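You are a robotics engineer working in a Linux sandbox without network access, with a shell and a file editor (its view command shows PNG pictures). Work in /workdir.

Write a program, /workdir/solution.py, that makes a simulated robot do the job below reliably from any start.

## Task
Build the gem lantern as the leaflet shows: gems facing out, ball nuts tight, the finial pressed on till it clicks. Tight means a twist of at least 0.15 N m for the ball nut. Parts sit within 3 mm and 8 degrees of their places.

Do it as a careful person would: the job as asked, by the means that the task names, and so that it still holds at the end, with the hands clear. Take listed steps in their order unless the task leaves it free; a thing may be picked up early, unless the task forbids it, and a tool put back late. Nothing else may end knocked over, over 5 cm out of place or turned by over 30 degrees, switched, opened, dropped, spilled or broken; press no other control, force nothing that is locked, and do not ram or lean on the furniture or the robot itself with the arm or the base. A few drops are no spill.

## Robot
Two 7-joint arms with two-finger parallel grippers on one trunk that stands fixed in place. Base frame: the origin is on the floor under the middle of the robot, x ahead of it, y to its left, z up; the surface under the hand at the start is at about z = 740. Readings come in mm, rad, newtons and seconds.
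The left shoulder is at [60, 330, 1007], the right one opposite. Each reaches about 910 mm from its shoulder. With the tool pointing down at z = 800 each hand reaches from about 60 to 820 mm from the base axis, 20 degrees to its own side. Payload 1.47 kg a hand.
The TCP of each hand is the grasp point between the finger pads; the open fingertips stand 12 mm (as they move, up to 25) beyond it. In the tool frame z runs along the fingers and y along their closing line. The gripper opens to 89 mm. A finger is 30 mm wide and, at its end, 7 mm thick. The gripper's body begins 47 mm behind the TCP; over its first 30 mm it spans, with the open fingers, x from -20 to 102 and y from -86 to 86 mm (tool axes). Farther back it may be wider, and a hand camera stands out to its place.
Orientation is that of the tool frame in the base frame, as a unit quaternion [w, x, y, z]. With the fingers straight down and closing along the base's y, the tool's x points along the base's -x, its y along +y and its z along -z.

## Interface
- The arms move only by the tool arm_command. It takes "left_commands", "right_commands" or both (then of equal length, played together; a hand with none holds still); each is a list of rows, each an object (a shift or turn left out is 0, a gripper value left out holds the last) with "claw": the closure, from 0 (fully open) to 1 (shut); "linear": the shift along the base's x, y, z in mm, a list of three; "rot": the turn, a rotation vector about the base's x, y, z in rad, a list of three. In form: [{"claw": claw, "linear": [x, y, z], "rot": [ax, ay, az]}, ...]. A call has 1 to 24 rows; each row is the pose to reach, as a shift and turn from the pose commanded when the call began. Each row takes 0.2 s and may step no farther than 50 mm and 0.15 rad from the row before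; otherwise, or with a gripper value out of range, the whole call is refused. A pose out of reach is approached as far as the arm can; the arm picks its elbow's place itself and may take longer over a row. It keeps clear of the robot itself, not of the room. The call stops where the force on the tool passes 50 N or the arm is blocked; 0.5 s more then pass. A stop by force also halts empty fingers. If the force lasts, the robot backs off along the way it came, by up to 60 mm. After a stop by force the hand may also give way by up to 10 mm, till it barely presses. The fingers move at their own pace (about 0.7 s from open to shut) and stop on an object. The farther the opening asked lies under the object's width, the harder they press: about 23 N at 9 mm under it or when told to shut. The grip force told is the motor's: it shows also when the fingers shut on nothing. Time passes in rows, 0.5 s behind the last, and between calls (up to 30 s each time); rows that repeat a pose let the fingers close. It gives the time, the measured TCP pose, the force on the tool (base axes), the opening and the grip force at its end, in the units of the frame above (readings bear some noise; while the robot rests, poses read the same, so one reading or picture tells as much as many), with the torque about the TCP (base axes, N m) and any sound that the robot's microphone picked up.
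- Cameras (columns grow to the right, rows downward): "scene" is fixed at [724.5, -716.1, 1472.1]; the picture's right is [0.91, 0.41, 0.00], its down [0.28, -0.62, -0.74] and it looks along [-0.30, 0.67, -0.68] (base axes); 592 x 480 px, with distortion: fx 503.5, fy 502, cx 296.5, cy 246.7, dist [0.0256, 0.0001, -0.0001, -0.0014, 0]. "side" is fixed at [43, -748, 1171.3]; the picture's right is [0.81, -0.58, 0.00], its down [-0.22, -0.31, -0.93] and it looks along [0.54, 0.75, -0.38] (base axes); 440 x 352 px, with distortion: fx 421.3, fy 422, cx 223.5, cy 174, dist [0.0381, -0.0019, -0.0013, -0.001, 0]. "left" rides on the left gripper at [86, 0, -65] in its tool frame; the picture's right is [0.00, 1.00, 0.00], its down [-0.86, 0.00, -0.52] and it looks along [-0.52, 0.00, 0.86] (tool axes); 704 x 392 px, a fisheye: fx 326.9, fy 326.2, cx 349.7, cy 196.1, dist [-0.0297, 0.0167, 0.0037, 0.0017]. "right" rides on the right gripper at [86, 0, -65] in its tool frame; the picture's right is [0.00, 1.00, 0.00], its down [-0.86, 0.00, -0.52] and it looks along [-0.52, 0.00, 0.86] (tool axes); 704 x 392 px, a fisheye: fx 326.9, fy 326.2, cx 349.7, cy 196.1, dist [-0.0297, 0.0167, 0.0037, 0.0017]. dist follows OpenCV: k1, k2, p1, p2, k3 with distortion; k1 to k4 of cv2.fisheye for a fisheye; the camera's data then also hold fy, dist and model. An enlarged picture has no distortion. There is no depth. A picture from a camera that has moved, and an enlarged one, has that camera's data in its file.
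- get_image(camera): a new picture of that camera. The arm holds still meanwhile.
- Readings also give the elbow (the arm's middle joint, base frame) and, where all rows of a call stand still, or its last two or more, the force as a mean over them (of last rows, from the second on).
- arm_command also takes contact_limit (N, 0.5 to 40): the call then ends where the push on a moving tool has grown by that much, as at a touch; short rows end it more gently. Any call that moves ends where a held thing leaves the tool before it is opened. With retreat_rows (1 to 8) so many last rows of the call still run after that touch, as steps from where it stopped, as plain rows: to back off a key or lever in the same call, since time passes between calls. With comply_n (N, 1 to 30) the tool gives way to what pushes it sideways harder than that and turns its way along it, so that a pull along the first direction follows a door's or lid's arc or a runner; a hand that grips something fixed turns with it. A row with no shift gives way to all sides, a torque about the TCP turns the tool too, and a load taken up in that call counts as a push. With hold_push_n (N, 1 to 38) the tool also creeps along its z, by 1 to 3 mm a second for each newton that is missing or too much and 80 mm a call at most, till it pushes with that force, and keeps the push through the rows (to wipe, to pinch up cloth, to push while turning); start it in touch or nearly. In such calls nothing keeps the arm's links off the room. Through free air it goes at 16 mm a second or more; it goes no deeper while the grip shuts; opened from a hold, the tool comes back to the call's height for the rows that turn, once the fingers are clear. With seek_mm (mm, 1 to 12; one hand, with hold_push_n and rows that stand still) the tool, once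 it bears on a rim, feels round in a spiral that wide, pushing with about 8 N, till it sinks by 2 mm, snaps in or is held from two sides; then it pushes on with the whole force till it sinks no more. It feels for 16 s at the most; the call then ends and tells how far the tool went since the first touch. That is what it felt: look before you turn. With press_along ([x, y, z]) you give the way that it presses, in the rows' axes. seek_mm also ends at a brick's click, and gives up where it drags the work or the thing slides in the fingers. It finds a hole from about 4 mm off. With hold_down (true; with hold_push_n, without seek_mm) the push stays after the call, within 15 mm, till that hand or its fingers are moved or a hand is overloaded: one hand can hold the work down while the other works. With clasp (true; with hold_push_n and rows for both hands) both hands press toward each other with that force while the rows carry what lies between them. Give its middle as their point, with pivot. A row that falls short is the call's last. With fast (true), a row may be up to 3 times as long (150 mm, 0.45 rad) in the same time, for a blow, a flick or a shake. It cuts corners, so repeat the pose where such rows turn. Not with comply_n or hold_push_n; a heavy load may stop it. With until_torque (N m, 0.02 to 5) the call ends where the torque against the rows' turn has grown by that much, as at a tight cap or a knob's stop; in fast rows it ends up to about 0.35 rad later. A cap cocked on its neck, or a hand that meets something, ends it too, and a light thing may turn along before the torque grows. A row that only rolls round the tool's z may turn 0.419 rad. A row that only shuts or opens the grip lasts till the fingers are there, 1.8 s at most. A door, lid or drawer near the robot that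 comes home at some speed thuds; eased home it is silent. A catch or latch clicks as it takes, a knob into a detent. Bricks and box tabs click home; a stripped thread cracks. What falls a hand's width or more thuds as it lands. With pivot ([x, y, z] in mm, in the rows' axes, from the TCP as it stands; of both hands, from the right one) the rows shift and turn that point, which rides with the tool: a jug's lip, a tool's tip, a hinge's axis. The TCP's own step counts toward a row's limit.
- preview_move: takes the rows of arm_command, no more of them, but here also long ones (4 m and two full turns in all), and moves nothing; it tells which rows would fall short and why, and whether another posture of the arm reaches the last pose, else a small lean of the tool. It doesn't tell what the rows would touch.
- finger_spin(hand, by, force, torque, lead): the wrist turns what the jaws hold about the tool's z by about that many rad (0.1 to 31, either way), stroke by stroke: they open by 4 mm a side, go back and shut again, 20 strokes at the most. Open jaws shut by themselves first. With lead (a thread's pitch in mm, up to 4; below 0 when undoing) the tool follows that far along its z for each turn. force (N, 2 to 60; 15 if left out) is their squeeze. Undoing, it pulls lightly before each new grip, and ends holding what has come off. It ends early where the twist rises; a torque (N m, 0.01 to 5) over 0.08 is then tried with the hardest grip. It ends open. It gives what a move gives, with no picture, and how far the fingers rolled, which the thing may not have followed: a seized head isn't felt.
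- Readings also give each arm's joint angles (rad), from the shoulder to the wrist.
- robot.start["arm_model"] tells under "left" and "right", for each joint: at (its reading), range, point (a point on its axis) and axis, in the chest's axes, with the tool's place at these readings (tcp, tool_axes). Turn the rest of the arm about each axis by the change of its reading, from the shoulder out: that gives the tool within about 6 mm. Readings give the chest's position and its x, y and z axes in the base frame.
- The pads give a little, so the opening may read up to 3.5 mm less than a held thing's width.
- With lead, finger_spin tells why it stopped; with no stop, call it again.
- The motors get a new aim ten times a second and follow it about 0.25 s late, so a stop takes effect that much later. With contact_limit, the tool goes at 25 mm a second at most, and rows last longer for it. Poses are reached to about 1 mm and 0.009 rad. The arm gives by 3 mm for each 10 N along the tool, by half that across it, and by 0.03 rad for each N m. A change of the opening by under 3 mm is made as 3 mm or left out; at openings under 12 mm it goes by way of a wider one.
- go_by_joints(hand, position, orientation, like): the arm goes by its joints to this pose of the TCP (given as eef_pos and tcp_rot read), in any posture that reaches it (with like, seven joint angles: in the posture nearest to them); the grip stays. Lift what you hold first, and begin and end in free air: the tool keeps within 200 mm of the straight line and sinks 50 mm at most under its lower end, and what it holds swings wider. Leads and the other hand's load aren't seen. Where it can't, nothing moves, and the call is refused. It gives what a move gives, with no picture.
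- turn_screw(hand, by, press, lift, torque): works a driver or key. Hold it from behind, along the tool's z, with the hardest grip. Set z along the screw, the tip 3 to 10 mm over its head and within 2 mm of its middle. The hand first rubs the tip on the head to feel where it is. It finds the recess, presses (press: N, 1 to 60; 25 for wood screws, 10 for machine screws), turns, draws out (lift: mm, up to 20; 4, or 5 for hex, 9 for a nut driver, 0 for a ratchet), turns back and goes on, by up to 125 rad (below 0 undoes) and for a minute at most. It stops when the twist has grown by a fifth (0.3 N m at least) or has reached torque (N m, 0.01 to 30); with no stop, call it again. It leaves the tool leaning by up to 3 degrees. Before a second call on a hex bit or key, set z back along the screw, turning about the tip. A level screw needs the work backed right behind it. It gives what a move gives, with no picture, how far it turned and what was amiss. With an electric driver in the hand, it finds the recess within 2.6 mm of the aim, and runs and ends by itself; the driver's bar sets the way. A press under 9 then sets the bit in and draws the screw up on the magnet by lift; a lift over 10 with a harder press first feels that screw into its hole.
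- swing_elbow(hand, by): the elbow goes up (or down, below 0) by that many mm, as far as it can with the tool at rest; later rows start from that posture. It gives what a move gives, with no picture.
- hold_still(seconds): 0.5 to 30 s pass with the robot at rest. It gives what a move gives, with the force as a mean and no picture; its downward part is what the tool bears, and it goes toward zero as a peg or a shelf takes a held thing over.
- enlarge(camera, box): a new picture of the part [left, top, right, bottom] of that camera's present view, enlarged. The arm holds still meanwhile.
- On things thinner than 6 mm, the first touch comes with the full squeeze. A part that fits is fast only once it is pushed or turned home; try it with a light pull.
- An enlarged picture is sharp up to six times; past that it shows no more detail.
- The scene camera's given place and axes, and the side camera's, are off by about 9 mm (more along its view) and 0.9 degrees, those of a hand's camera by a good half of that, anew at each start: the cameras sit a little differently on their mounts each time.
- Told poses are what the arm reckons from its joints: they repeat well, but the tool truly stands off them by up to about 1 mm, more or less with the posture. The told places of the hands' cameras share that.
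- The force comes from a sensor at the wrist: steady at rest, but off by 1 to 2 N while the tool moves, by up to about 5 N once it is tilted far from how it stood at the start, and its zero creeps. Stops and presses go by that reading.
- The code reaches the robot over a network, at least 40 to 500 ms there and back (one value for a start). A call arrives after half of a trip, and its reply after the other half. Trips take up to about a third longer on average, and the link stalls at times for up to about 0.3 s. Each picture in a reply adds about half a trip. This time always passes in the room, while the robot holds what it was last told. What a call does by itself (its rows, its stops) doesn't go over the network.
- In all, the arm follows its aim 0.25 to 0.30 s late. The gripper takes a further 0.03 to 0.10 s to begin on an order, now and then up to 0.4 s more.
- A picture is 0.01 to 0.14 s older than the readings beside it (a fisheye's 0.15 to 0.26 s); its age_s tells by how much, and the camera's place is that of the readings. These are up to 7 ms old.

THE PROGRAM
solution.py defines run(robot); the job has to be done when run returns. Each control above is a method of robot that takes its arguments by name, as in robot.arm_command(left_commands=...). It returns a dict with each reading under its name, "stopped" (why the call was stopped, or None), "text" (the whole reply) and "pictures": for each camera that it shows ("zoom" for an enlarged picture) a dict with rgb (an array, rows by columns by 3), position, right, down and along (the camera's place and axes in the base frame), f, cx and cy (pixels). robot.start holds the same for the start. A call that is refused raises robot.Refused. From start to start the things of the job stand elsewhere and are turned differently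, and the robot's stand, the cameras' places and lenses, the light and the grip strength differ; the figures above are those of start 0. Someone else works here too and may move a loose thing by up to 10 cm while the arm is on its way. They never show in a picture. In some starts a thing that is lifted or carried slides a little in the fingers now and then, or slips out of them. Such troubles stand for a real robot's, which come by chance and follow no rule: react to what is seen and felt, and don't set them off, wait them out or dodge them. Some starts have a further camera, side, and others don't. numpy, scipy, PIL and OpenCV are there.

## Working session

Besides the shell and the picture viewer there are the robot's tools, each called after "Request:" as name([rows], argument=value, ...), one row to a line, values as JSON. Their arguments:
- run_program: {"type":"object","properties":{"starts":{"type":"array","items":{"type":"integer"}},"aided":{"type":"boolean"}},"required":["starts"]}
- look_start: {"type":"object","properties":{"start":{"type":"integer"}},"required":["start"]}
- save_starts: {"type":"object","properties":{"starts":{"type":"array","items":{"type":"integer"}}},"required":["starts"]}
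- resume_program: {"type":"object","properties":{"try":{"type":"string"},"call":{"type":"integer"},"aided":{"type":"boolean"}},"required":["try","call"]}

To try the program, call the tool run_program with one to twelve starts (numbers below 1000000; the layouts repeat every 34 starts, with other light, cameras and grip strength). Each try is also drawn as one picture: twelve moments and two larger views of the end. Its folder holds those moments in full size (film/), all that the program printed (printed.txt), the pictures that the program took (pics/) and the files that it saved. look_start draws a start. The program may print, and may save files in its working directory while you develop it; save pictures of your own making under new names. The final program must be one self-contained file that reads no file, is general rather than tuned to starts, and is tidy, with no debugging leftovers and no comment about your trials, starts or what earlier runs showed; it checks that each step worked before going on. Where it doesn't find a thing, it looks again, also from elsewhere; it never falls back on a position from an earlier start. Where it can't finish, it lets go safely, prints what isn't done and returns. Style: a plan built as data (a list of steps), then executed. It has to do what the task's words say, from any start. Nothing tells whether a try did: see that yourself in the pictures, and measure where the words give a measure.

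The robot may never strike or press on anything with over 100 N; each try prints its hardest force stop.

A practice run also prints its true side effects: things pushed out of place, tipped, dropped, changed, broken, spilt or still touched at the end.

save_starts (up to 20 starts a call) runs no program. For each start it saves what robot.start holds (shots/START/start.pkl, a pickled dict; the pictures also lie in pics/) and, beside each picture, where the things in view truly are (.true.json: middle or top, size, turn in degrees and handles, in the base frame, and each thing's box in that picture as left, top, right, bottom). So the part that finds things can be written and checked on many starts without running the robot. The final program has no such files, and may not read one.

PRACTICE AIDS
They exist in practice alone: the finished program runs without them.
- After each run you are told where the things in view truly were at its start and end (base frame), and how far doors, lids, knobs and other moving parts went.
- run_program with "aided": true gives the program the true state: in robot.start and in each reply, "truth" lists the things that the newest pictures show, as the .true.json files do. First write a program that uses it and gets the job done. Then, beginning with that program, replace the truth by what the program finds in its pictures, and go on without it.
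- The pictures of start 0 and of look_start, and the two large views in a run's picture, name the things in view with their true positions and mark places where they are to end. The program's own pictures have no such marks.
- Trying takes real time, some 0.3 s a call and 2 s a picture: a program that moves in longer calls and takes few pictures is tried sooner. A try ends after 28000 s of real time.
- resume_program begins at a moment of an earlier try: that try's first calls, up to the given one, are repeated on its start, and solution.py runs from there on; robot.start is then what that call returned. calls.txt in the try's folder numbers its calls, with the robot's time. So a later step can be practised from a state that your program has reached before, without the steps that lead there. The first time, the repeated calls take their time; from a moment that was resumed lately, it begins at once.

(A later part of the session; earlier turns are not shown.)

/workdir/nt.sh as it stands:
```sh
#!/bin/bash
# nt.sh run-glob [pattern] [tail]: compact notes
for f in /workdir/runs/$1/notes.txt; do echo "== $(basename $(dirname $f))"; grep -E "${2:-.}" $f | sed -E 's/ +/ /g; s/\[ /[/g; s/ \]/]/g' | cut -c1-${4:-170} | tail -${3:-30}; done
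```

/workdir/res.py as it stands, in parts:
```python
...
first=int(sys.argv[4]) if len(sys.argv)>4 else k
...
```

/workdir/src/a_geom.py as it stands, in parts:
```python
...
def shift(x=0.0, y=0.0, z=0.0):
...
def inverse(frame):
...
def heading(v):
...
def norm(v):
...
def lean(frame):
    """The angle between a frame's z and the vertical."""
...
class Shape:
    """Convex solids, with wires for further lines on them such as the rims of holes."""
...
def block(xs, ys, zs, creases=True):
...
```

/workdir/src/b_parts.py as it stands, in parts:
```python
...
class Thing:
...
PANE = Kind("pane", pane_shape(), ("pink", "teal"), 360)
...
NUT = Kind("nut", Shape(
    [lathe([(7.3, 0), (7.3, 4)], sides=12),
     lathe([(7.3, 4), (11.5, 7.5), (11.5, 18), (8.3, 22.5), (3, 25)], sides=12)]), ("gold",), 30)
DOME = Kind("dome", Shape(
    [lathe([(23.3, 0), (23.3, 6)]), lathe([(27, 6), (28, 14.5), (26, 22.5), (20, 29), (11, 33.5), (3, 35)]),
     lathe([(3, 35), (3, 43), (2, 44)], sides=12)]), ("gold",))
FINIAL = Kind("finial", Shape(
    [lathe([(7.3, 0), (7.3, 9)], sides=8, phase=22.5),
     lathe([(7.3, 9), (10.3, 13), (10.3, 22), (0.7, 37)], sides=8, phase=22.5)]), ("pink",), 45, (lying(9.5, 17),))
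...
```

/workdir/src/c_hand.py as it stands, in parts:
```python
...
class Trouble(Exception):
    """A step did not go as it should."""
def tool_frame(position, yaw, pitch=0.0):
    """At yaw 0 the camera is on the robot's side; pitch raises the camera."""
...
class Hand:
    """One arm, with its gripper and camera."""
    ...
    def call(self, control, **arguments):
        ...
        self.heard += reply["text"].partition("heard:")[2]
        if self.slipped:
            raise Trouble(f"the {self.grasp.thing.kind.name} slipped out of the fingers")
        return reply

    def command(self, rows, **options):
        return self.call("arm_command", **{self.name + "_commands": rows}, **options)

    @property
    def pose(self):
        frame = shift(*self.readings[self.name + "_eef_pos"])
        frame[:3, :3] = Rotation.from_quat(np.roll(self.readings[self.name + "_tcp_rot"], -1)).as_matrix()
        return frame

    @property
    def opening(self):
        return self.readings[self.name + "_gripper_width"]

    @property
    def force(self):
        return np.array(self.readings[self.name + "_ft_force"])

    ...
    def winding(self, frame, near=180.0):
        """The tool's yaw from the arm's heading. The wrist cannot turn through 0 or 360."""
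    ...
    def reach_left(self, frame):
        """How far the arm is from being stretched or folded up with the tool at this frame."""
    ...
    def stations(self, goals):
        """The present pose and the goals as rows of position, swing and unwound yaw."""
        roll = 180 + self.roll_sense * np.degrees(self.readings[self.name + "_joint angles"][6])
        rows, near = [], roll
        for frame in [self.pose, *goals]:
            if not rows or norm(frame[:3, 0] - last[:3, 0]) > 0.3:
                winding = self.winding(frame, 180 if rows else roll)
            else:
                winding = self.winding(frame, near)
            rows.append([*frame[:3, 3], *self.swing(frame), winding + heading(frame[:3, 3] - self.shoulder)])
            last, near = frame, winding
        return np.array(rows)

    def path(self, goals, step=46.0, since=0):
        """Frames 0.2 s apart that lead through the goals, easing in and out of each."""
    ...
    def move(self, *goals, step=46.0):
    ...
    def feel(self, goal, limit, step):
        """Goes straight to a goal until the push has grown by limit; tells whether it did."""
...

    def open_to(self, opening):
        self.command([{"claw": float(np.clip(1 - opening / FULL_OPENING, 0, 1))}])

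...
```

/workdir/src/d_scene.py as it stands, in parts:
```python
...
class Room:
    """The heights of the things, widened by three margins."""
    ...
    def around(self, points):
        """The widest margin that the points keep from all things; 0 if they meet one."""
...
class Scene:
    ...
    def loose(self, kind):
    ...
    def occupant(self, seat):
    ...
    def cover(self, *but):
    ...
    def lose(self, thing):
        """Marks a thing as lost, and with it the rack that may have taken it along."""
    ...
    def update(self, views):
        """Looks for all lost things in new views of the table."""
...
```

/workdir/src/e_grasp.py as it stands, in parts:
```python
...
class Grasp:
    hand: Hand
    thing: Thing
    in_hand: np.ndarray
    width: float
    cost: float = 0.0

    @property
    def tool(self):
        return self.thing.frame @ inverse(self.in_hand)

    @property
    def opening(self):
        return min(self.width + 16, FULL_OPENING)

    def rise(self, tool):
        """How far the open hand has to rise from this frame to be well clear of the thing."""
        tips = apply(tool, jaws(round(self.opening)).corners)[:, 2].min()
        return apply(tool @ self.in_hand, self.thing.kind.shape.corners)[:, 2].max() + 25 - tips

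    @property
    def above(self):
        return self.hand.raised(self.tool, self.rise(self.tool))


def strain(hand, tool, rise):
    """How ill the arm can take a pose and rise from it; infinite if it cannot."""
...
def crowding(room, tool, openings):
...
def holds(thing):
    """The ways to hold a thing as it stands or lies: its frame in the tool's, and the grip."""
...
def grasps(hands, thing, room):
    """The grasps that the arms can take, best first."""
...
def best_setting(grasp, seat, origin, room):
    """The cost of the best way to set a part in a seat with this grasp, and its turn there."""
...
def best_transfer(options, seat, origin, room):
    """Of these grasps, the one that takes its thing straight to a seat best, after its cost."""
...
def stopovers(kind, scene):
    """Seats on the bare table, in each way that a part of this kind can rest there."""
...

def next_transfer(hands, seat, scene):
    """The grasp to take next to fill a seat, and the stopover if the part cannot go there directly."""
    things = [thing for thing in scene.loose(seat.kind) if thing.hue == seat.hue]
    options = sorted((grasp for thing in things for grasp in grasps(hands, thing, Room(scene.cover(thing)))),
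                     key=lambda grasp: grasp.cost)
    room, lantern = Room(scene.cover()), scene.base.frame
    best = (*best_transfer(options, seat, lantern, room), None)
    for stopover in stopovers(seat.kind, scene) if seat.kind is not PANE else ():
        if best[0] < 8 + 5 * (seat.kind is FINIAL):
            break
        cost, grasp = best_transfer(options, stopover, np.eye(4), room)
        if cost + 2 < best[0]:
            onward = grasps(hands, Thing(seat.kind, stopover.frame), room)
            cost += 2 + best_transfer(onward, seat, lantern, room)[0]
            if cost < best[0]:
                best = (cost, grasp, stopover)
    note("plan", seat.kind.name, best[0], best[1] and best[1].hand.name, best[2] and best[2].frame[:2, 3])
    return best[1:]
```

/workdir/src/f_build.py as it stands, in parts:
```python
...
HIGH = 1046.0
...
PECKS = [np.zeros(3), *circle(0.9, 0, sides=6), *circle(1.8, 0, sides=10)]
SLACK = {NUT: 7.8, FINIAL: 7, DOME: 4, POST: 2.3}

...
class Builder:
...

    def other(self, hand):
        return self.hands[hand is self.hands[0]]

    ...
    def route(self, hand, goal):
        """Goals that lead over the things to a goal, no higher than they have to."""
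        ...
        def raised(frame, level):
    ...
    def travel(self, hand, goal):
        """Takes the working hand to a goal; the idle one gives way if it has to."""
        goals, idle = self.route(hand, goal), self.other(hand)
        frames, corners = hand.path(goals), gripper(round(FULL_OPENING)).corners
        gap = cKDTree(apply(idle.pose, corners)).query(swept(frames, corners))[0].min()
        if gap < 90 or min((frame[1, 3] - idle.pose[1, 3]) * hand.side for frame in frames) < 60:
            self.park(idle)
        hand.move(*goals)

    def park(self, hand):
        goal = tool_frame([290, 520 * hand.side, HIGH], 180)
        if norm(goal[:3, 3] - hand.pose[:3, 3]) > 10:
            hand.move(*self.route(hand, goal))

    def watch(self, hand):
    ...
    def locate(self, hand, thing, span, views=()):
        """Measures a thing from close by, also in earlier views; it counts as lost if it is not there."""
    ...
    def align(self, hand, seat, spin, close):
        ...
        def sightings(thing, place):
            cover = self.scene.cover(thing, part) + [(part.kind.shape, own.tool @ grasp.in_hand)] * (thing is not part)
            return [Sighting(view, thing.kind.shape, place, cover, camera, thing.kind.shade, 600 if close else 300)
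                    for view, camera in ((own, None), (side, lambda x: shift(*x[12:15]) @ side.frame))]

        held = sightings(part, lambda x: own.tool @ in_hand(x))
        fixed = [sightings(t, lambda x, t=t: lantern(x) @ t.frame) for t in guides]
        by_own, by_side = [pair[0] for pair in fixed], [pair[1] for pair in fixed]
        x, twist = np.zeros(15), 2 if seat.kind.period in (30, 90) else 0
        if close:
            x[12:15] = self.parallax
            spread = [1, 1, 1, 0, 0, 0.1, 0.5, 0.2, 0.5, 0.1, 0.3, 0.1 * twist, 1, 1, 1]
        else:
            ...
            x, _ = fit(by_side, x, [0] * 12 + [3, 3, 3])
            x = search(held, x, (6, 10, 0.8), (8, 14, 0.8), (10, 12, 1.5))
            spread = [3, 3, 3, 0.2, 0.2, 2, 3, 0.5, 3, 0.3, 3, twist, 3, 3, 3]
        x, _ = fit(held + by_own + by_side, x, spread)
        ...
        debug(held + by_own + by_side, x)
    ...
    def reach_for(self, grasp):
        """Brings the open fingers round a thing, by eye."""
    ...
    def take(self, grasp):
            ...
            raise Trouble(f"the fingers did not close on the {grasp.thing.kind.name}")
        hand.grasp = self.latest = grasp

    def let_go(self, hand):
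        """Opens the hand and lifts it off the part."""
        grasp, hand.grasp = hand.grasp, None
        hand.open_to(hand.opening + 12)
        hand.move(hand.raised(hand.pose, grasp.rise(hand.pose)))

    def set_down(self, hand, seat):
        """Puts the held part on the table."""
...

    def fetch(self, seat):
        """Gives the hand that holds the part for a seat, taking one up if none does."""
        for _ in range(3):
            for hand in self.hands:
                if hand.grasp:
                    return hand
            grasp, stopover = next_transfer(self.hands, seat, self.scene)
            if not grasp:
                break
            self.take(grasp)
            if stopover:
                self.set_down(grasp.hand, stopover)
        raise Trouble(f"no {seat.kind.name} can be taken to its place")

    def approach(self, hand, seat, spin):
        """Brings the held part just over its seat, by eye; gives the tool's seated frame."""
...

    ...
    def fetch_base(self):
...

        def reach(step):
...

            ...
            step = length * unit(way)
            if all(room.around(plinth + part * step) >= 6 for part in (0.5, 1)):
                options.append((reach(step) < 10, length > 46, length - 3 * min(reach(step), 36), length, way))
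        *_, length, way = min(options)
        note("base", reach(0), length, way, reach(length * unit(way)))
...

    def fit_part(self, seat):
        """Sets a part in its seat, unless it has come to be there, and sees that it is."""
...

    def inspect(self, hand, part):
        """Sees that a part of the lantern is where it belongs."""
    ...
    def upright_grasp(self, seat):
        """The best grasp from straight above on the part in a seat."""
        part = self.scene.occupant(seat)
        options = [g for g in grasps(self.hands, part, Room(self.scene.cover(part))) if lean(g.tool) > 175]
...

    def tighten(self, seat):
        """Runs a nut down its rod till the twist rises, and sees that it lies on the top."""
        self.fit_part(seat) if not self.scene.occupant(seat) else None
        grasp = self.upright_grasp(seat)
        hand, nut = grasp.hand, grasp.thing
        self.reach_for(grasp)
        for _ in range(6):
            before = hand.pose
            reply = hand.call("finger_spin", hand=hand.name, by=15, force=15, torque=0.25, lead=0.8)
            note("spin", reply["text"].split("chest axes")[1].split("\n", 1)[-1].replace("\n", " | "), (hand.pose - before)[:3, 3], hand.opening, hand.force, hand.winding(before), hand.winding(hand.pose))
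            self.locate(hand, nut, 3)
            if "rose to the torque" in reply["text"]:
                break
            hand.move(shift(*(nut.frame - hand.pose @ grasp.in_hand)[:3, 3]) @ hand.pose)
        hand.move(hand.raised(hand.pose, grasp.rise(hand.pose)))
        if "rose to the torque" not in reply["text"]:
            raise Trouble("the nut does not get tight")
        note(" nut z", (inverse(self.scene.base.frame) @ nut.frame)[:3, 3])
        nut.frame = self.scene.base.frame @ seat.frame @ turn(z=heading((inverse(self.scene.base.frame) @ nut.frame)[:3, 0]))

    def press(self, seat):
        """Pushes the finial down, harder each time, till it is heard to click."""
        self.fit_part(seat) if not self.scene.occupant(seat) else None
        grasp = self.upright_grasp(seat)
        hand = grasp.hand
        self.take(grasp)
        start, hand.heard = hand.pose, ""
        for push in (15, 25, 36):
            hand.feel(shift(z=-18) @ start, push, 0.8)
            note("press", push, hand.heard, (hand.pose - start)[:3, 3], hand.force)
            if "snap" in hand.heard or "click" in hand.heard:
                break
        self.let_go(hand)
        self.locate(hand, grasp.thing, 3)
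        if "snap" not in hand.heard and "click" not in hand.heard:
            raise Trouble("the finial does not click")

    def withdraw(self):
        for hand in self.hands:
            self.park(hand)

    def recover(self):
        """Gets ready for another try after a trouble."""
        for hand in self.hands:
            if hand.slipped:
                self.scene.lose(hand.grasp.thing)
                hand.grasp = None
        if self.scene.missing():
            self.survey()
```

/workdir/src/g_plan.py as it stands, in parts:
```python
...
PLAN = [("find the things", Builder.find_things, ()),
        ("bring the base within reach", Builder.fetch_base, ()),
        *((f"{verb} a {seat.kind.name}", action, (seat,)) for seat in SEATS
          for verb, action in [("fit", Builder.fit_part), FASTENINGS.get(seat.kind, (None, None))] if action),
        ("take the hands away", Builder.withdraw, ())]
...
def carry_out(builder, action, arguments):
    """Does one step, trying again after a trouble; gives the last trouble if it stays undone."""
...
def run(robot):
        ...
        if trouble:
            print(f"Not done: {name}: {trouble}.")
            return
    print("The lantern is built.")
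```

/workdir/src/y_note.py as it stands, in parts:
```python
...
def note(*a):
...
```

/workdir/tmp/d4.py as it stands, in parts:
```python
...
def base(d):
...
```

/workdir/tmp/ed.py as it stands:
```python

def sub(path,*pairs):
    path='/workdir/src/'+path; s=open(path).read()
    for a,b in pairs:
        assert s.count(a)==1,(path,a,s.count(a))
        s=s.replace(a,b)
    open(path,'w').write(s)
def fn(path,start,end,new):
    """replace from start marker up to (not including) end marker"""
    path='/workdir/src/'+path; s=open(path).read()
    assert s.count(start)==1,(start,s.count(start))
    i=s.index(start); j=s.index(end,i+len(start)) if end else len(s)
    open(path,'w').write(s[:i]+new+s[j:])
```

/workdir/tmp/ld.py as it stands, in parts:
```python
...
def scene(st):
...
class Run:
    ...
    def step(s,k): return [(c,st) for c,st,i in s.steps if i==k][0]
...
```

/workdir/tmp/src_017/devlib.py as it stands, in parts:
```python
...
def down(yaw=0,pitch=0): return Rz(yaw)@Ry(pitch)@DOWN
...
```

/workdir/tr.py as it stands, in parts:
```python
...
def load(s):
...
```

```bash
cd /workdir/tmp && cat > t3.py <<'E'
from ld import *
np.set_printoptions(precision=2,suppress=True,linewidth=200)
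for run,i,name in (('020_start102',592,'right'),('020_start114',746,'right'),('020_start120',89,'left'),('020_start131',817,'left')):
    R=Run(run); n,k,r=R.log[i]; st=dict(R.log[0][2]); h=S.Hand(None,name,st); st.update(r)
    o='left' if name=='right' else 'right'
    print(run,r[name+'_joint angles'],'elbow',r[name+'_elbow'],'reach',round(h.reach_left(h.pose),1),'wind',round(h.winding(h.pose)),'other',r[o+'_eef_pos'],r[o+'_elbow'],'|',r['text'].split('chest axes')[1].split('\n',1)[1:])
m=R.log[0][2]['arm_model']['left']
for k in m: print(k,np.array(m[k]).tolist())
E
python3 t3.py; cd ..; ./nt.sh '020_start1[13]*' 'press|finial| grip' 12 130
```

```text
020_start102 [3.058, -1.276, -1.566, 1.171, -1.524, 1.553, 1.021] elbow [344.0, -301.0, 1092.1] reach 57.6 wind 153 other [598.9, 347.9, 1053.7] [163.1, 372.9, 1282.9] | []
020_start114 [0.731, 0.588, 0.208, 1.278, -0.122, 1.304, -0.414] elbow [205.0, -185.0, 1221.9] reach 60.1 wind 208 other [423.6, 390.0, 1054.2] [7.9, 346.9, 1299.9] | []
020_start120 [3.061, -1.124, -1.581, 1.655, -1.122, 1.522, 1.768] elbow [327.9, 299.1, 1133.0] reach 138.3 wind 245 other [289.9, -520.2, 1046.3] [-104.9, -363.1, 1252.0] | []
020_start131 [-0.318, 0.604, 0.812, 1.429, -0.436, 1.297, -0.888] elbow [258.0, 355.1, 1228.0] reach 85.2 wind 114 other [600.1, -72.9, 1052.2] [175.9, -314.0, 1280.0] | []
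at [1.17722, -0.56008, -0.87808, 2.15077, -0.4283, 1.38963, -2.67803]
range [[-3.05433, 3.05433], [-2.02458, 2.05949], [-3.05433, 3.05433], [-0.05236, 3.15905], [-3.05433, 3.05433], [-1.65806, 3.10669], [-3.05433, 3.05433]]
point [[60.0, 330.0, 0.0], [60.0, 330.0, 0.0], [0.3, 473.7, 248.2], [48.5, 463.0, 266.1], [375.6, 335.5, 273.6], [375.6, 335.5, 273.6], [443.5, 301.5, 176.5]]
axis [[0.0, 0.0, -1.0], [0.9235, 0.3836, 0.0], [0.2037, -0.4906, -0.8473], [0.3397, 0.8471, -0.4088], [-0.8797, 0.4399, 0.1805], [0.4472, 0.8945, -0.0003], [0.0004, 0.0001, 1.0]]
slides [False, False, False, False, False, False, False]
tcp [443.5, 301.4, 26.7]
tool_axes [[-1.0, 0.0001, 0.0004], [0.0001, 1.0, -0.0001], [-0.0004, -0.0001, -1.0]]
== 020_start114
see finial right [463.39 151.27 901.62] [0.03 0.25 0.04] 0.0 0.96 d112
see finial right [463.08 151. 901.77] [-0.31 -0.28 0.16] 0.0 0.97 d113
 grip 19.2 [0.1 0.9 -0.7] 27.3 0.46
press 15 [-0.2 0.2 0.1] [0.4 1.1 -0.5]
press 25 [0. 0.3 -0.2] [-4.8 -5.8 22.8]
press 36 [0.8 3. -10.9] [-4.9 -4. 30.6]
see finial right [463.93 151.16 901.96] [0.85 0.17 0.19] 0.0 0.96 d114
see finial right [463.97 150.93 901.64] [0.04 -0.23 -0.32] 0.0 0.98 d115
 grip 19.2 [0.3 1.1 -0.8] 23.3 0.26
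press 15 [0.2 0.3 0.] [0.2 0.7 -0.3]
press 25 [0.7 0.5 -0.6] [-5.2 -6.2 22.4]
press 36 [1.3 2.9 -10.6] [-5.5 -5. 30.2]
== 020_start131
see finial left [642.22 167.71 898.88] [0.01 0.18 -0.] 0.0 0.7 d120
see finial left [642.28 167.92 898.89] [0.06 0.21 0.01] 0.0 0.87 d121
 grip 20.8 [-1.1 1.6 2.4] 22.5 0.26
press 15 [-0.1 0.1 0.] [-0.4 1.3 0.7]
press 25 [0.5 -1.4 -4.1] [-7.5 3.3 19.8]
press 36 [0.9 -2.3 -8.4] [-13.4 3.5 34.3]
see finial left [641.93 167.63 897.7] [-0.35 -0.28 -1.19] 0.0 0.68 d122
see finial left [642.28 167.48 899.36] [0.35 -0.16 1.66] 0.0 0.87 d123
 grip 20.5 [-0.9 0.8 0.] 23.0 0.41
press 15 [-0.3 0. -0.2] [-0.8 1.1 0.]
press 25 [0.4 -1.8 -5.9] [-9.1 2.6 18.3]
press 36 [0.5 -2.4 -8.9] [-10.6 2.3 30.1]
```

```bash
cd /workdir/tmp && cat > t4.py <<'E'
from ld import *
def hist(run,name,a,b,every=1):
    R=Run(run); last=None; out=[]
    for i,(n,k,r) in list(enumerate(R.log))[a:b]:
        if isinstance(r,dict) and name+'_eef_pos' in r:
            q=np.array(r[name+'_joint angles'])
            if last is None or np.abs(q-last)[:3].max()>every: print(i,np.round(r[name+'_eef_pos']).astype(int).tolist(),q.round(1).tolist(),np.round(r[name+'_elbow']).astype(int).tolist()); last=q
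hist('020_start120','left',0,93,0.15)
print(); hist('020_start102','right',0,600,0.5)
for run in ('020_start104','020_start109','020_start114','020_start131'):
    R=Run(run)
    for name in ('left','right'):
        Q=np.array([r[name+'_joint angles'] for n,k,r in R.log if isinstance(r,dict) and name+'_eef_pos' in r]); print(run,name,Q.min(0).round(1),Q.max(0).round(1))
E
python3 t4.py; cd ..; ./nt.sh '020_start1[13]*' '^press' 30 100 | grep -E 'snap|=='
```

```text
0 [374, 273, 1081] [1.4, -0.9, -0.7, 2.2, -0.6, 1.7, -2.3] [60, 538, 1220]
3 [324, 421, 1060] [0.6, -0.9, -0.6, 2.3, -0.5, 1.6, -1.0] [-90, 474, 1220]
4 [290, 520, 1046] [0.2, -0.8, -0.6, 2.3, -0.4, 1.5, -0.2] [-114, 395, 1240]
8 [380, 400, 1046] [0.3, -0.8, -0.4, 2.5, -0.3, 1.2, 0.1] [-109, 405, 1241]
15 [540, 420, 1046] [0.5, -0.2, -0.6, 2.1, -0.1, 1.0, -0.1] [57, 366, 1303]
18 [700, 380, 1045] [0.4, 0.4, -0.6, 1.4, 0.3, 1.1, -0.3] [222, 296, 1255]
21 [680, 120, 1047] [0.8, 0.5, -0.6, 1.3, 0.2, 1.2, 0.2] [206, 228, 1245]
24 [530, 110, 1046] [1.1, -0.1, -0.6, 1.9, -0.2, 1.0, 0.6] [98, 319, 1302]
27 [370, 110, 1046] [1.1, -0.5, -0.3, 2.3, -0.4, 1.2, 0.9] [25, 430, 1285]
30 [290, 520, 1046] [0.7, -1.2, -0.8, 2.3, -0.7, 1.8, 0.2] [-109, 527, 1154]
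56 [640, 85, 818] [2.9, -0.9, -2.3, 1.4, -0.7, 1.1, 1.3] [316, 340, 1159]
65 [482, 118, 818] [2.7, -0.4, -2.2, 2.2, -0.5, 0.8, 2.0] [208, 359, 1264]
87 [400, -121, 905] [3.1, -1.1, -1.6, 1.7, -1.1, 1.5, 1.8] [326, 299, 1136]

0 [443, -133, 1004] [0.9, -0.2, -0.4, 2.1, -0.1, 1.2, -2.6] [77, -344, 1304]
5 [351, -365, 1046] [0.3, -0.7, -0.3, 2.4, -0.2, 1.4, -1.1] [-75, -395, 1264]
39 [541, -421, 1045] [0.0, -0.2, -0.2, 2.1, 0.0, 1.0, -0.2] [62, -342, 1304]
42 [700, -380, 1046] [0.1, 0.4, -0.2, 1.4, 0.1, 1.1, -0.1] [216, -330, 1261]
51 [370, -110, 1045] [0.6, -0.5, 0.1, 2.4, -0.2, 1.1, 0.7] [-20, -384, 1289]
54 [290, -520, 1047] [0.4, -0.9, -0.7, 2.3, -0.5, 1.6, -0.1] [-120, -432, 1221]
74 [676, -76, 817] [0.7, 0.9, -0.5, 1.2, 0.4, 1.1, -0.1] [276, -184, 1151]
91 [355, -294, 1046] [0.9, -0.8, -0.5, 2.4, -0.4, 1.5, 0.2] [-29, -477, 1250]
103 [639, -134, 1054] [0.7, 0.5, -0.8, 1.3, 0.8, 1.5, 1.4] [214, -245, 1247]
142 [301, -505, 1045] [0.6, -1.0, -0.7, 2.3, -0.6, 1.7, 0.1] [-112, -492, 1189]
155 [641, -134, 1054] [0.7, 0.5, -0.8, 1.3, 0.9, 1.5, 1.4] [217, -243, 1244]
446 [290, -520, 1046] [0.6, -1.0, -0.8, 2.3, -0.6, 1.7, 0.0] [-119, -485, 1187]
448 [640, -135, 1053] [0.7, 0.5, -0.8, 1.4, 0.9, 1.5, 1.4] [214, -243, 1247]
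468 [290, -520, 1046] [0.6, -1.1, -0.8, 2.3, -0.6, 1.7, 0.0] [-120, -489, 1184]
479 [642, -137, 1054] [0.7, 0.5, -0.9, 1.3, 0.9, 1.5, 1.4] [217, -241, 1244]
529 [582, 86, 924] [1.3, 0.7, -0.8, 1.4, 0.3, 1.0, 0.7] [164, -129, 1201]
551 [315, -467, 1046] [0.9, -1.2, -0.7, 2.3, -0.7, 1.8, 0.4] [-78, -552, 1149]
574 [585, -316, 817] [2.1, -0.8, -1.9, 2.1, -1.3, 0.9, 1.4] [207, -503, 1200]
585 [660, 39, 924] [3.1, -1.3, -1.6, 1.2, -1.5, 1.6, 1.0] [344, -301, 1092]
020_start104 left [-1.  -1.1 -1.8  1.  -0.7  0.7 -2.7] [1.9 1.  0.7 2.6 0.9 1.7 1.7]
020_start104 right [ 0.1 -1.3 -2.8  0.8 -1.   0.6 -2.5] [ 3.1  1.2 -0.2  2.6  0.8  1.9  2.9]
020_start109 left [-0.6 -1.1 -0.7  1.3 -2.   0.5 -2.7] [1.3 0.9 0.9 3.  0.6 1.7 2.1]
020_start109 right [-0.3 -1.2 -2.8  1.3 -0.7  0.6 -2.4] [2.9 1.7 0.6 2.7 1.6 2.6 2.7]
020_start114 left [-1.1 -0.8 -0.7  1.3 -0.4  0.6 -1.8] [1.1 0.8 1.  2.6 0.4 1.5 2.8]
020_start114 right [-0.4 -0.8 -0.5  1.  -0.7  0.5 -2.6] [0.9 1.  0.4 2.5 0.7 1.5 2.8]
020_start131 left [-1.  -1.  -0.9  0.9 -1.9 -0.5 -2.7] [1.2 1.2 0.9 2.5 0.7 1.7 2.6]
020_start131 right [-0.4 -0.8 -0.5  0.8 -0.4 -0.2 -2.5] [0.5 1.  0.5 2.5 0.6 1.5 1.9]
== 020_start114
press 25 snap [0.2 0.1 -1.3] [-5.1 -6.2 22.2]
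== 020_start131
press 25 snap [0.5 0.5 -4.4] [-10. 5.1 20.2]
```

```bash
cd /workdir/tmp && cat > t5.py <<'E'
from ld import *
import collections
R=Run('020_start104'); c,st,i=R.steps[-1]; sc=scene(st); rd=dict(R.log[0][2]); H=[S.Hand(None,n,rd) for n in ('left','right')]
for t in sc.things:
    if t.on is not sc.base: print(t.kind.name,t.frame[:3,3].round(),t.lost)
t=sc.loose(S.NUT)[0]; room=S.Room(sc.cover(t))
print((S.inverse(sc.base.frame)@t.frame)[:3,3])
cnt=collections.Counter()
for ih,grip in S.holds(t):
    for h in H:
        g=S.Grasp(h,t,ih,grip.width); a=S.strain(h,g.tool,g.rise(g.tool)); b=S.crowding(room,g.tool,(grip.width,g.opening))
        cnt[a<np.inf,b]+=1
        if b<np.inf and h is H[0]: print(round(S.heading(-g.tool[:3,0])),round(180-S.lean(g.tool)),g.tool[2,0].round(1),a,b,round(h.winding(g.tool)))
print(cnt)
E
python3 t5.py
```

```text
leaflet [801.  90. 740.] False
post rack [622. 381. 740.] False
pane rack [636. 223. 740.] False
base [628.  73. 739.] False
dome [ 666. -213.  740.] False
finial [ 457. -417.  750.] False
nut [552.  44. 740.] False
[-81.38859262   6.6201238    0.80640664]
Counter({(np.True_, inf): 265, (False, inf): 119})
```

```bash
cd /workdir && cat > st.py <<'E'
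# st.py run-glob: statistics from notes
import sys,glob,re,numpy as np,collections
num=lambda s:[float(v) for v in re.findall(r'-?\d+\.?\d*(?:e-?\d+)?',s)]
see=collections.defaultdict(list); down=collections.defaultdict(list); sh=collections.defaultdict(list); gems=[]
for f in sorted(glob.glob(f'/workdir/runs/{sys.argv[1]}/notes.txt')):
    run=f.split('/')[-2]; kind=None; pecks=0; L=open(f).read().split('\n')
    for i,l in enumerate(L):
        w=l.split()
        if not w: continue
        if w[0]=='plan': kind=w[1]; (print(run,'stopover',l[:70]) if not l.endswith('None') else None)
        if w[0]=='see': see[w[1]].append((num(l.rsplit(' d',1)[0])[-1],run[4:]+w[-1]))
        if w[0]=='gems': gems+=num(l)
        if w[0]=='align':
            v=num(l.rsplit(' d',1)[0]); sh[kind].append(v[15:19])
            if max(abs(v[6]),abs(v[8]))>3.5 or abs(v[10])>3: print(run,'slide',kind,v[6],v[8],v[10],w[-1])
            if np.hypot(v[0],v[1])>3.5: print(run,'lantern off',kind,v[:3],w[-1])
        if w[0]=='down':
            pecks+=1
            if not (i+1<len(L) and L[i+1].split()[:1]==['down']): down[w[1]].append((pecks,num(l)[4])); pecks=0
        if w[0]=='lead': print(run,l[:60])
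        if w[0] in('TROUBLE','CRASH') and len(sys.argv)>2: print(run,l[:100])
for k,v in see.items(): print(k,'see',sorted(v)[:2],'| align min',np.min(sh[k],0).tolist() if sh[k] else '','| pecks',[p for p,z in down[k] if p>1],'of',len(down[k]),'z',(min(z for p,z in down[k]),max(z for p,z in down[k])) if down[k] else '')
print('gems',min(gems,default=0))
E
python3 st.py '020_*'; python3 - <<'E'
import pickle,subprocess
L=pickle.load(open('/workdir/runs/020_start109/rec.pkl','rb'))
for i,(n,k,r) in enumerate(L):
    if isinstance(r,dict) and 'left the tool' in (r.get('stopped') or ''): print(subprocess.run(['python3','calls.py','020_start109',str(i-1),str(i+1)],capture_output=True,text=True).stdout[:400])
E
./nt.sh 020_start109 '^nut \[' 2 200
```

```text
020_start102 stopover plan holder 3.53 right [480. 144.]
020_start102 stopover plan candle 7.32 right [618. -86.]
020_start102 slide nut -0.77 0.29 4.74 d088
020_start104   lead met 1.0 -5 [-2.2 -0.7 -0.5]
020_start104 lantern off nut [2.57, 3.59, 0.59] d072
020_start109 slide nut -0.28 -0.44 8.6 d060
020_start109 slide nut -1.92 1.07 9.52 d070
020_start109 slide nut -0.64 1.51 4.7 d080
020_start109 lantern off nut [-4.14, 2.6, -0.85] d080
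020_start109 slide nut -0.59 -0.0 4.35 d091
020_start114 slide nut 0.12 -0.42 4.13 d068
020_start114 slide nut -1.01 1.92 3.83 d078
020_start120 lantern off holder [-3.29, 2.06, -1.27] d003
020_start131 stopover plan holder 7.34 right [468.  -4.]
020_start131 stopover plan candle 7.3 left [468.  -4.]
020_start131 slide pane 4.07 -0.04 0.04 d052
020_start131 slide nut -2.12 0.22 4.29 d088
base see [(0.8, 'start102d001'), (0.84, 'start102d003')] | align min  | pecks [] of 0 z 
holder see [(0.3, 'start104d004'), (0.94, 'start131d004')] | align min [0.76, 0.72, 0.76, 0.83] | pecks [] of 6 z (0.14, 0.79)
candle see [(0.95, 'start104d014'), (0.96, 'start102d019')] | align min [0.81, 0.7, 0.76, 0.8] | pecks [] of 5 z (1.67, 2.15)
post see [(0.86, 'start102d025'), (0.87, 'start104d015')] | align min [0.86, 0.8, 0.75, 0.81] | pecks [] of 20 z (-0.04, 1.5)
pane see [(0.86, 'start109d031'), (0.88, 'start104d039')] | align min [0.64, 0.52, 0.68, 0.8] | pecks [] of 20 z (-1.33, 0.6)
top see [(0.78, 'start114d055'), (0.85, 'start131d065')] | align min [0.76, 0.65, 0.7, 0.86] | pecks [2] of 5 z (-0.42, 0.29)
nut see [(0.86, 'start109d066'), (0.89, 'start109d065')] | align min [0.75, 0.0, 0.66, 0.71] | pecks [2, 3] of 17 z (3.88, 6.03)
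dome see [(0.88, 'start109d100'), (0.88, 'start131d107')] | align min [0.75, 0.68, 0.7, 0.72] | pecks [] of 3 z (-1.34, -0.53)
finial see [(0.62, 'start131d115'), (0.63, 'start131d116')] | align min [0.66, 0.61, 0.67, 0.63] | pecks [] of 3 z (0.67, 0.96)
gems 0.2656813415002341
428 732.6 l 1  [0.9] [463.8, 92.4, 771.1] yaw -165 tilt 15 F [0.2, -0.2, 0.2] w 22.8 
429 735.1 l 11  [-135.6, 37.2, 152.9] [413.0, 106.2, 923.3] yaw -160 tilt 14 F [0.0, -0.2, -0.4] w 12.4 stopped in row 8 (left hand): the held thing left the tool; the commanded pose is now the measured one

== 020_start109
nut [((0.96), (0.81), [654.0, -135.0], 0)]
nut [((0.95), 0.6, [466.0, 89.0], 0), ((0.85), (0.9), [466.0, 89.0], 0)]
```

```bash
cd /workdir/tmp && python3 - <<'E'
from ed import *
sub('c_hand.py',
('''    @property
    def slipped(self):''','''    @property
    def joints(self):
        return self.readings[self.name + "_joint angles"]

    @property
    def slipped(self):'''),
('np.degrees(self.readings[self.name + "_joint angles"][6])','np.degrees(self.joints[6])'),
('''    def open_to(self''','''    def raise_elbow(self):
        """An elbow that has sunk aside would go round the shoulder, till the first joint is at its stop."""
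        if abs(self.joints[2]) > 0.45 and abs(self.joints[1]) > 0.15:
            before = self.joints, self.pose
            r = self.call("swing_elbow", hand=self.name, by=200)
            note(" elbow", self.name, np.array(before[0])[:3], np.array(self.joints)[:3], (self.pose - before[1])[:3, 3], r["stopped"])

    def open_to(self'''))
fn('e_grasp.py','def next_transfer',None,'''def best_stopover(options, scene, room, onward, limit=np.inf):
    """The best of these grasps to take its thing to a stopover, and the stopover.

    onward gives the cost of going on with the thing as it stands there. Together they stay under limit.
    """
    best = (None, None)
    for stopover in stopovers(options[0].thing.kind, scene) if options else ():
        cost, grasp = best_transfer(options, stopover, np.eye(4), room)
        if cost < limit:
            cost += onward(Thing(stopover.kind, stopover.frame))
        if cost < limit:
            best, limit = (grasp, stopover), cost
    return best


def next_transfer(hands, seat, scene):
    """The grasp to go on with to fill a seat, and the stopover if the part cannot go there directly."""
    options = [hand.grasp for hand in hands if hand.grasp]
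    room, lantern = Room(scene.cover(*(grasp.thing for grasp in options))), scene.base.frame
    if not options:
        for thing in scene.loose(seat.kind):
            options += grasps(hands, thing, Room(scene.cover(thing))) if thing.hue == seat.hue else []
        options.sort(key=lambda grasp: grasp.cost)
    cost, direct = best_transfer(options, seat, lantern, room)
    grasp, stopover = None, None
    if cost > 8 + 5 * (seat.kind is FINIAL) and seat.kind is not PANE:
        grasp, stopover = best_stopover(
            options, scene, room, lambda thing: 2 + best_transfer(grasps(hands, thing, room), seat, lantern, room)[0], cost)
    note("plan", seat.kind.name, cost, (grasp or direct) and (grasp or direct).hand.name, stopover and stopover.frame[:2, 3])
    return grasp or direct, stopover
''')
sub('e_grasp.py',('''    cost: float = 0.0

''','''    cost: float = 0.0
    taken_at: np.ndarray = None

'''))
sub('f_build.py',
('''        """Takes the working hand to a goal; the idle one gives way if it has to."""
''','''        """Takes the working hand to a goal; the idle one gives way if it has to."""
        if not hand.grasp:
            hand.raise_elbow()
'''),
('''        goal = tool_frame([290, 520 * hand.side, HIGH], 180)
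        if norm(goal[:3, 3] - hand.pose[:3, 3]) > 10:
            hand.move(*self.route(hand, goal))
''','''        goal = tool_frame([330, 520 * hand.side, HIGH], 180)
        if norm(goal[:3, 3] - hand.pose[:3, 3]) > 10:
            hand.move(*self.route(hand, goal))
            hand.raise_elbow()
'''),
('''        x, twist = np.zeros(15), 2 if seat.kind.period in (30, 90) else 0
''','''        x, twist, tilt = np.zeros(15), 2 if seat.kind.period in (30, 90) else 0, 0.1 if seat.kind is NUT else 3
'''),
('(8, 14, 0.8), (10, 12, 1.5))','(8, 14, 0.8), (10, 4 * tilt, 1.5))'),
('0.5, 3, 0.3, 3, twist, 3, 3, 3]','0.5, 3, 0.3, tilt, twist, 3, 3, 3]'),
('0.1, 0.3, 0.1 * twist, 1, 1, 1]','0.1, 0.1 * tilt, 0.1 * twist, 1, 1, 1]'),
('''        hand.grasp = self.latest = grasp
''','''        hand.grasp = self.latest = grasp
        grasp.taken_at = hand.pose
'''),
('''            if hand.slipped:
                self.scene.lose(hand.grasp.thing)
                hand.grasp = None
''','''            if hand.slipped:
                self.scene.lose(hand.grasp.thing)
                hand.grasp = None
        for hand in self.hands:
            if abs(hand.joints[0]) > 2:
                self.park(hand)
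'''))
fn('f_build.py','    def fetch(self','    def approach','''    def fetch(self, seat):
        """Gives the hand that holds the part for a seat, in a grasp that takes it there."""
        for _ in range(4):
            grasp, stopover = next_transfer(self.hands, seat, self.scene)
            if not grasp:
                break
            if not grasp.hand.grasp:
                self.take(grasp)
            if not stopover:
                return grasp.hand
            self.set_down(grasp.hand, stopover)
        raise Trouble(f"no {seat.kind.name} can be taken to its place")

''')
sub('f_build.py',
('''            if all(room.around(plinth + part * step) >= 6 for part in (0.5, 1)):
                options.append((reach(step) < 10, length > 46, length - 3 * min(reach(step), 36), length, way))
''','''            margins = [room.around(plinth + part * step) for part in np.arange(1, 0, -20 / length)]
            if min(margins) >= 6:
                worth = 3 * min(reach(step), 40) + 2 * margins[0] - length
                options.append((reach(step) < 10, -worth, length, way))
'''),
('''    def fit_part(self''','''    def make_room(self):
        """Moves the things aside that the fingers could not get at beside the built lantern."""
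        scene = self.scene
        for thing in [thing for kind in (NUT, DOME, FINIAL) for thing in scene.loose(kind)]:
            built = Room([*scene.cover(thing), (BUILT, scene.base.frame)])

            def hardship(trial):
                return min((grasp.cost for grasp in grasps(self.hands, trial, built)), default=np.inf)

            if norm(thing.middle - scene.base.middle) < 220 and hardship(thing) == np.inf:
                room = Room(scene.cover(thing))
                grasp, stopover = best_stopover(grasps(self.hands, thing, room), scene, room, hardship)
                note("room", thing.kind.name, thing.middle, stopover and stopover.frame[:2, 3])
                if grasp:
                    self.take(grasp)
                    self.set_down(grasp.hand, stopover)

    def fit_part(self'''),
('''SLACK = {''','''BUILT = Shape([block([-62, 62], [-62, 62], [0, 146])])
SLACK = {'''))
fn('f_build.py','    def tighten(self','    def recover','''    def tighten(self, seat):
        """Runs a nut down its rod till the twist rises, and sees that it lies on the top."""
        grasp = self.upright_grasp(seat)
        hand, nut, tight = grasp.hand, grasp.thing, False
        self.reach_for(grasp)
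        for _ in range(6):
            reply = hand.call("finger_spin", hand=hand.name, by=15, force=15, torque=0.25, lead=0.8)
            note("spin", reply["text"].split("chest axes")[1].split("\\n", 1)[-1].replace("\\n", " | "))
            self.locate(hand, nut, 4)
            if tight := "rose to the torque" in reply["text"]:
                break
            hand.move(shift(*(nut.frame - hand.pose @ grasp.in_hand)[:3, 3]) @ hand.pose)
        hand.move(hand.raised(hand.pose, grasp.rise(hand.pose)))
        place = self.scene.base.frame @ seat.frame
        note(" nut z", (nut.frame - place)[:3, 3])
        if not tight or nut.frame[2, 3] > place[2, 3] + 3:
            raise Trouble("the nut is not tight on the top")
        nut.frame = place

    def press(self, seat):
        """Pushes the finial down with the shut fingers till it is heard to click."""
        grasp = self.upright_grasp(seat)
        hand, finial = grasp.hand, grasp.thing
        hand.open_to(grasp.opening)
        self.travel(hand, grasp.above)
        self.locate(hand, finial, 5)
        hand.open_to(0)
        hand.move(grasp.above)
        if not hand.feel(shift(z=-32) @ grasp.above, 4, 2):
            raise Trouble("the fingers did not meet the finial")
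        for push in (28, 37):
            if not self.clicked:
                z = hand.pose[2, 3]
                r = hand.command([{}] * 15, hold_push_n=push)
                note("press", push, hand.heard, hand.pose[2, 3] - z, hand.force, hand.opening, r["text"].split("chest axes")[1].split("\\n", 1)[-1].replace("\\n", " | "))
        hand.move(grasp.above)
        note(" up", (hand.pose - grasp.above)[:3, 3])
        hand.open_to(grasp.opening)
        self.inspect(hand, finial)
        if not self.clicked:
            raise Trouble("the finial does not click")

    def withdraw(self):
        """Parks the hands; what one still holds goes back to where it was taken."""
        for hand in self.hands:
            if hand.grasp and not hand.slipped:
                self.travel(hand, hand.raised(hand.grasp.taken_at, 50))
                hand.feel(hand.grasp.taken_at, 3, 2)
                self.let_go(hand)
            hand.grasp = None
        for hand in self.hands:
            self.park(hand)

''')
sub('f_build.py',
('''        """The best grasp from straight above on the part in a seat."""
''','''        """The best grasp from straight above on the part in a seat; an empty seat is filled first."""
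        if not self.scene.occupant(seat) or self.latest.hand.grasp:
            self.fit_part(seat)
'''),
('''    def other(self, hand):''','''    @property
    def clicked(self):
        return any(sound in hand.heard for hand in self.hands for sound in ("snap", "click"))

    def other(self, hand):'''),
('''            grasp = hand.grasp
            cost, spin = best_setting(grasp, seat, self.scene.base.frame, Room(self.scene.cover(grasp.thing)))
''','''            grasp = hand.grasp
            for each in self.hands:
                each.heard = ""
            _, spin = best_setting(grasp, seat, self.scene.base.frame, Room(self.scene.cover(grasp.thing)))
'''))
sub('g_plan.py',('''        *((f"{verb}''','''        ("make room around the base", Builder.make_room, ()),
        *((f"{verb}'''),
('''            print(f"Not done: {name}: {trouble}.")
''','''            print(f"Could not {name}: {trouble}.")
            print("Not done:", "; ".join(step[0] for step in PLAN[k:-1]) or name)
            carry_out(builder, Builder.withdraw, ())
'''))
E
cd .. && ./mk.sh && python3 res.py 020_start131 23 99 24; grep STEP runs/020_start131/notes.txt | tail -2
```

```text
020_start131 call 757
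STEP 22 722 fit_part 170
STEP 23 757 press 177
```

Request:
resume_program(try="020_start131", call=757)

```text
start 131: the program ran to its end; ended at 2052 s after 26 calls; force stops 0; side effects: none; picture: runs/021_start131/film.png
truly, at the start (base frame, mm): lantern base middle [715.0, 142.0, 804.0], turned -35.0 degrees; grooved post middle [508.0, 459.0, 802.0], turned -81.0 degrees; gem pane middle [568.0, 323.0, 793.0], turned -102.0 degrees; grooved post middle [560.0, 467.0, 802.0], turned -81.0 degrees; gem pane middle [615.0, 314.0, 793.0], turned -102.0 degrees; grooved post middle [611.0, 475.0, 802.0], turned -81.0 degrees; gem pane middle [709.0, 294.0, 793.0], turned -102.0 degrees; grooved post middle [662.0, 483.0, 802.0], turned -81.0 degrees; gem pane middle [662.0, 304.0, 793.0], turned -102.0 degrees; votive holder middle [826.0, -180.0, 756.0], turned 133.0 degrees; votive candle middle [766.0, 6.0, 779.0], turned -109.0 degrees; lantern top middle [585.0, -92.0, 749.0], turned 3.0 degrees; lantern dome middle [533.0, 72.0, 762.0], turned -139.0 degrees; ball nut middle [571.0, -248.0, 752.0], turned 113.0 degrees; ball nut middle [505.0, -208.0, 752.0], turned -167.0 degrees; ball nut middle [443.0, -176.0, 752.0], turned -150.0 degrees
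truly, at the end (base frame, mm): lantern base middle [641.0, 167.0, 804.0], turned -36.0 degrees; grooved post middle [580.0, 157.0, 804.0], turned -37.0 degrees; gem pane middle [605.0, 193.0, 805.0], turned -126.0 degrees; grooved post middle [631.0, 228.0, 804.0], turned -35.0 degrees; gem pane middle [614.0, 130.0, 805.0], turned -36.0 degrees; grooved post middle [651.0, 105.0, 804.0], turned -36.0 degrees; gem pane middle [678.0, 140.0, 805.0], turned 54.0 degrees; grooved post middle [703.0, 177.0, 804.0], turned -33.0 degrees; gem pane middle [668.0, 203.0, 805.0], turned 144.0 degrees; votive holder middle [642.0, 168.0, 774.0], turned -158.0 degrees; votive candle middle [642.0, 167.0, 801.0], turned -85.0 degrees; lantern top middle [641.0, 167.0, 863.0], turned 54.0 degrees; lantern dome middle [641.0, 167.0, 887.0], turned 6.0 degrees; ball nut middle [651.0, 106.0, 871.0], turned 106.0 degrees; ball nut middle [580.0, 157.0, 871.0], turned -127.0 degrees; ball nut middle [631.0, 229.0, 871.0], turned -125.0 degrees
The lantern is built.
```

```bash
cd /workdir; ./nt.sh '021_*' . 30 220; python3 calls.py '021_*' 1 | cut -c1-200
```

```text
== 021_start131
STEP 24 0 press 2
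 elbow left [-0.42 0.35 0.57] [-0.42 0.35 0.57] [0. 0. 0.] None
see finial left [642.84 165.66 900.13] [0.56 -1.76 -2.44] 0.0 0.66 d001
press 28 -1.1 [-4.1 3.7 28.2] 0.0 : [[1.0, 0.0, 0.0007], [0.0, 1.0, 0.0001], [-0.0007, -0.0001, 1.0]]
press 37 -0.2 [-2.3 3.2 37.2] 0.0 : [[1.0, 0.0, 0.0008], [0.0, 1.0, 0.0001], [-0.0008, -0.0001, 1.0]]
TROUBLE 2022.0 the left arm stopped short: out of reach
 elbow left [-0.08 0.53 0.48] [-0.08 0.53 0.48] [0.1 0. 0.1] None
see finial left [641.06 165.7 897.89] [-1.78 0.03 -2.24] 0.0 0.63 d002
 up [-0.36 0.4 -1.09]
see finial left [641.39 164.02 896.93] [0.33 -1.68 -0.96] 0.0 0.69 d003
STEP 25 23 withdraw 4
1 1999.8 l 1  [0.6] [638.7, 181.5, 990.6] yaw -80 tilt 34 F [-0.7, 0.9, 0.8] w 35.6 
2 2001.0 l swing_ {'by': 200} [0] [638.7, 181.5, 990.6] yaw -80 tilt 34 F [-0.8, 0.9, 1.0] w 35.6 
3 2004.9 l 14  [3.6, -14.1, -1.7] [642.6, 167.4, 988.8] yaw -125 tilt 0 F [-0.5, 0.9, 0.0] w 35.6 
5 look left
6 2008.3 l 1  [1.0] [642.6, 167.4, 988.9] yaw -125 tilt 0 F [-0.4, 0.9, -0.1] w 0.0 
7 2009.4 l 1  [0.2, -1.7, -2.5] [642.3, 165.8, 986.2] yaw -125 tilt 0 F [0.0, 0.9, 0.1] w 0.0 
8 2013.2 l 16 {'contact_limit': 4} [0.5, -0.1, -31.8] [643.5, 165.8, 962.4] yaw -125 tilt 0 F [-0.2, 0.9, 1.1] w 0.0 stopped in row 15 (left hand): the force on the tool changed by as much as was aske
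9 2017.1 l 15 {'hold_push_n': 28} [0] [646.7, 164.6, 961.3] yaw -125 tilt 1 F [-4.1, 3.7, 28.2] w 0.0 
10 2020.9 l 15 {'hold_push_n': 37} [0] [648.8, 164.5, 961.1] yaw -125 tilt 2 F [-2.3, 3.2, 37.2] w 0.0 
11 2022.0 l 1  [-6.0, 1.2, 25.3] [638.8, 165.9, 962.2] yaw -125 tilt 1 F [2.2, 0.5, 6.3] w 0.0 
12 2024.2 l 1  [0.6] [638.7, 166.1, 961.9] yaw -125 tilt 1 F [-0.3, 0.6, -0.2] w 34.8 
13 2025.3 l swing_ {'by': 200} [0] [638.8, 166.1, 962.0] yaw -125 tilt 1 F [-0.2, 0.8, -0.2] w 34.8 
14 2027.0 l 3  [4.0, -0.4, 24.4] [641.4, 166.2, 981.3] yaw -125 tilt 0 F [-0.8, 0.8, -0.1] w 34.8 
16 look left
17 2030.7 l 1  [1.0] [641.4, 166.3, 981.3] yaw -125 tilt 0 F [-0.5, 0.9, -0.1] w 0.0 
18 2031.7 l 1  [-0.3, -0.6, 2.9] [640.9, 166.2, 984.5] yaw -125 tilt 0 F [-0.3, 0.9, 0.2] w 0.0 
19 2035.5 l 17 {'contact_limit': 4} [0.2, -0.5, -32.3] [641.0, 165.2, 961.3] yaw -125 tilt 0 F [0.0, 0.8, 1.0] w 0.0 stopped in row 15 (left hand): the force on the tool changed by as much as was aske
20 2036.6 l 1  [0.1, 0.5, 22.9] [640.7, 166.1, 983.1] yaw -125 tilt 0 F [-0.3, 1.2, -0.3] w 0.0 
21 2038.0 l 1  [0.6] [640.5, 166.2, 984.1] yaw -125 tilt 0 F [-0.5, 0.9, -0.1] w 34.8 
23 look left
24 2045.3 l 20  [-310.5, 353.8, 61.9] [330.7, 519.4, 1045.5] yaw -179 tilt 0 F [-0.3, 0.7, -0.4] w 34.8 
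25 2050.8 r 22  [-270.1, -447.0, -6.2] [329.5, -520.1, 1046.5] yaw -180 tilt 0 F [-1.1, -0.6, 1.1] w 88.3 
26 2051.8 r 1  [0.0, 0.0, 0.0] [329.7, -519.9, 1046.5] yaw 179 tilt 0 F [-1.0, -0.7, 1.2] w 88.3 
```

```bash
cd /workdir && python3 - <<'E'
import pickle,cv2,numpy as np
L=pickle.load(open('/workdir/runs/021_start131/rec.pkl','rb'))
for i,(n,k,r) in enumerate(L):
    if isinstance(r,dict) and 'heard' in r.get('text',''): print(i,r['text'].partition('heard')[2][:100])
print(L[8][2]['stopped'])
fs=['runs/020_start131/d113.jpg','runs/020_start131/d114.jpg','runs/020_start131/d115.jpg','runs/021_start131/d001.jpg','runs/021_start131/d003.jpg']
import os
ims=[cv2.imread(f) for f in fs if os.path.exists(f)]
ims=[cv2.resize(m,(m.shape[1]*380//m.shape[0],380),interpolation=cv2.INTER_AREA) for m in ims]
a=np.hstack(ims[:2]); b=np.hstack(ims[2:]); w=max(a.shape[1],b.shape[1])
cv2.imwrite('tmp/o.png',np.vstack([np.pad(m,((0,0),(0,w-m.shape[1]),(0,0))) for m in (a,b)]))
E
./nt.sh 020_start131 'd11[0-6]|down finial' 9 150
```

```text
11 : snap
stopped in row 15 (left hand): the force on the tool changed by as much as was asked; the commanded pose now lies on the row's line, as far along as the tool got
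== 020_start131
see dome left [643.23 167.29 866.09] [0.79 0.26 -0.52] 0.0 0.99 d110
see finial left [710.1 -46.29 747.95] [-0.91 1.74 -1.55] 90.0 0.89 d111
see finial left [710.21 -46.86 747.81] [0.11 -0.58 -0.14] 90.0 0.89 d112
 align [-0.16 0.4 -1.09 0. 0.19 0.09 2.11 0.12 -2.53 0.16 -1.17 0. 1.79 -0.9 0.53] [0.66 0.61 0.67 0.74] d113
 close [-0.01 -0.27 -0.76 0. 0. -0. 0.1 -0.08 -0.06 0.01 0.04 0. 1.64 -0.24 0.5] [0.83 0.83 0.9 0.83] d114
 down finial [0. 0.] [0.33 -0.5 0.96] [-0.4 1.6 3.9]
see finial left [642.96 166.53 901.13] [0.68 -0.9 -1.44] 0.0 0.62 d115
see finial left [643.13 165.94 900.36] [0.85 -1.48 -2.21] 0.0 0.63 d116
```

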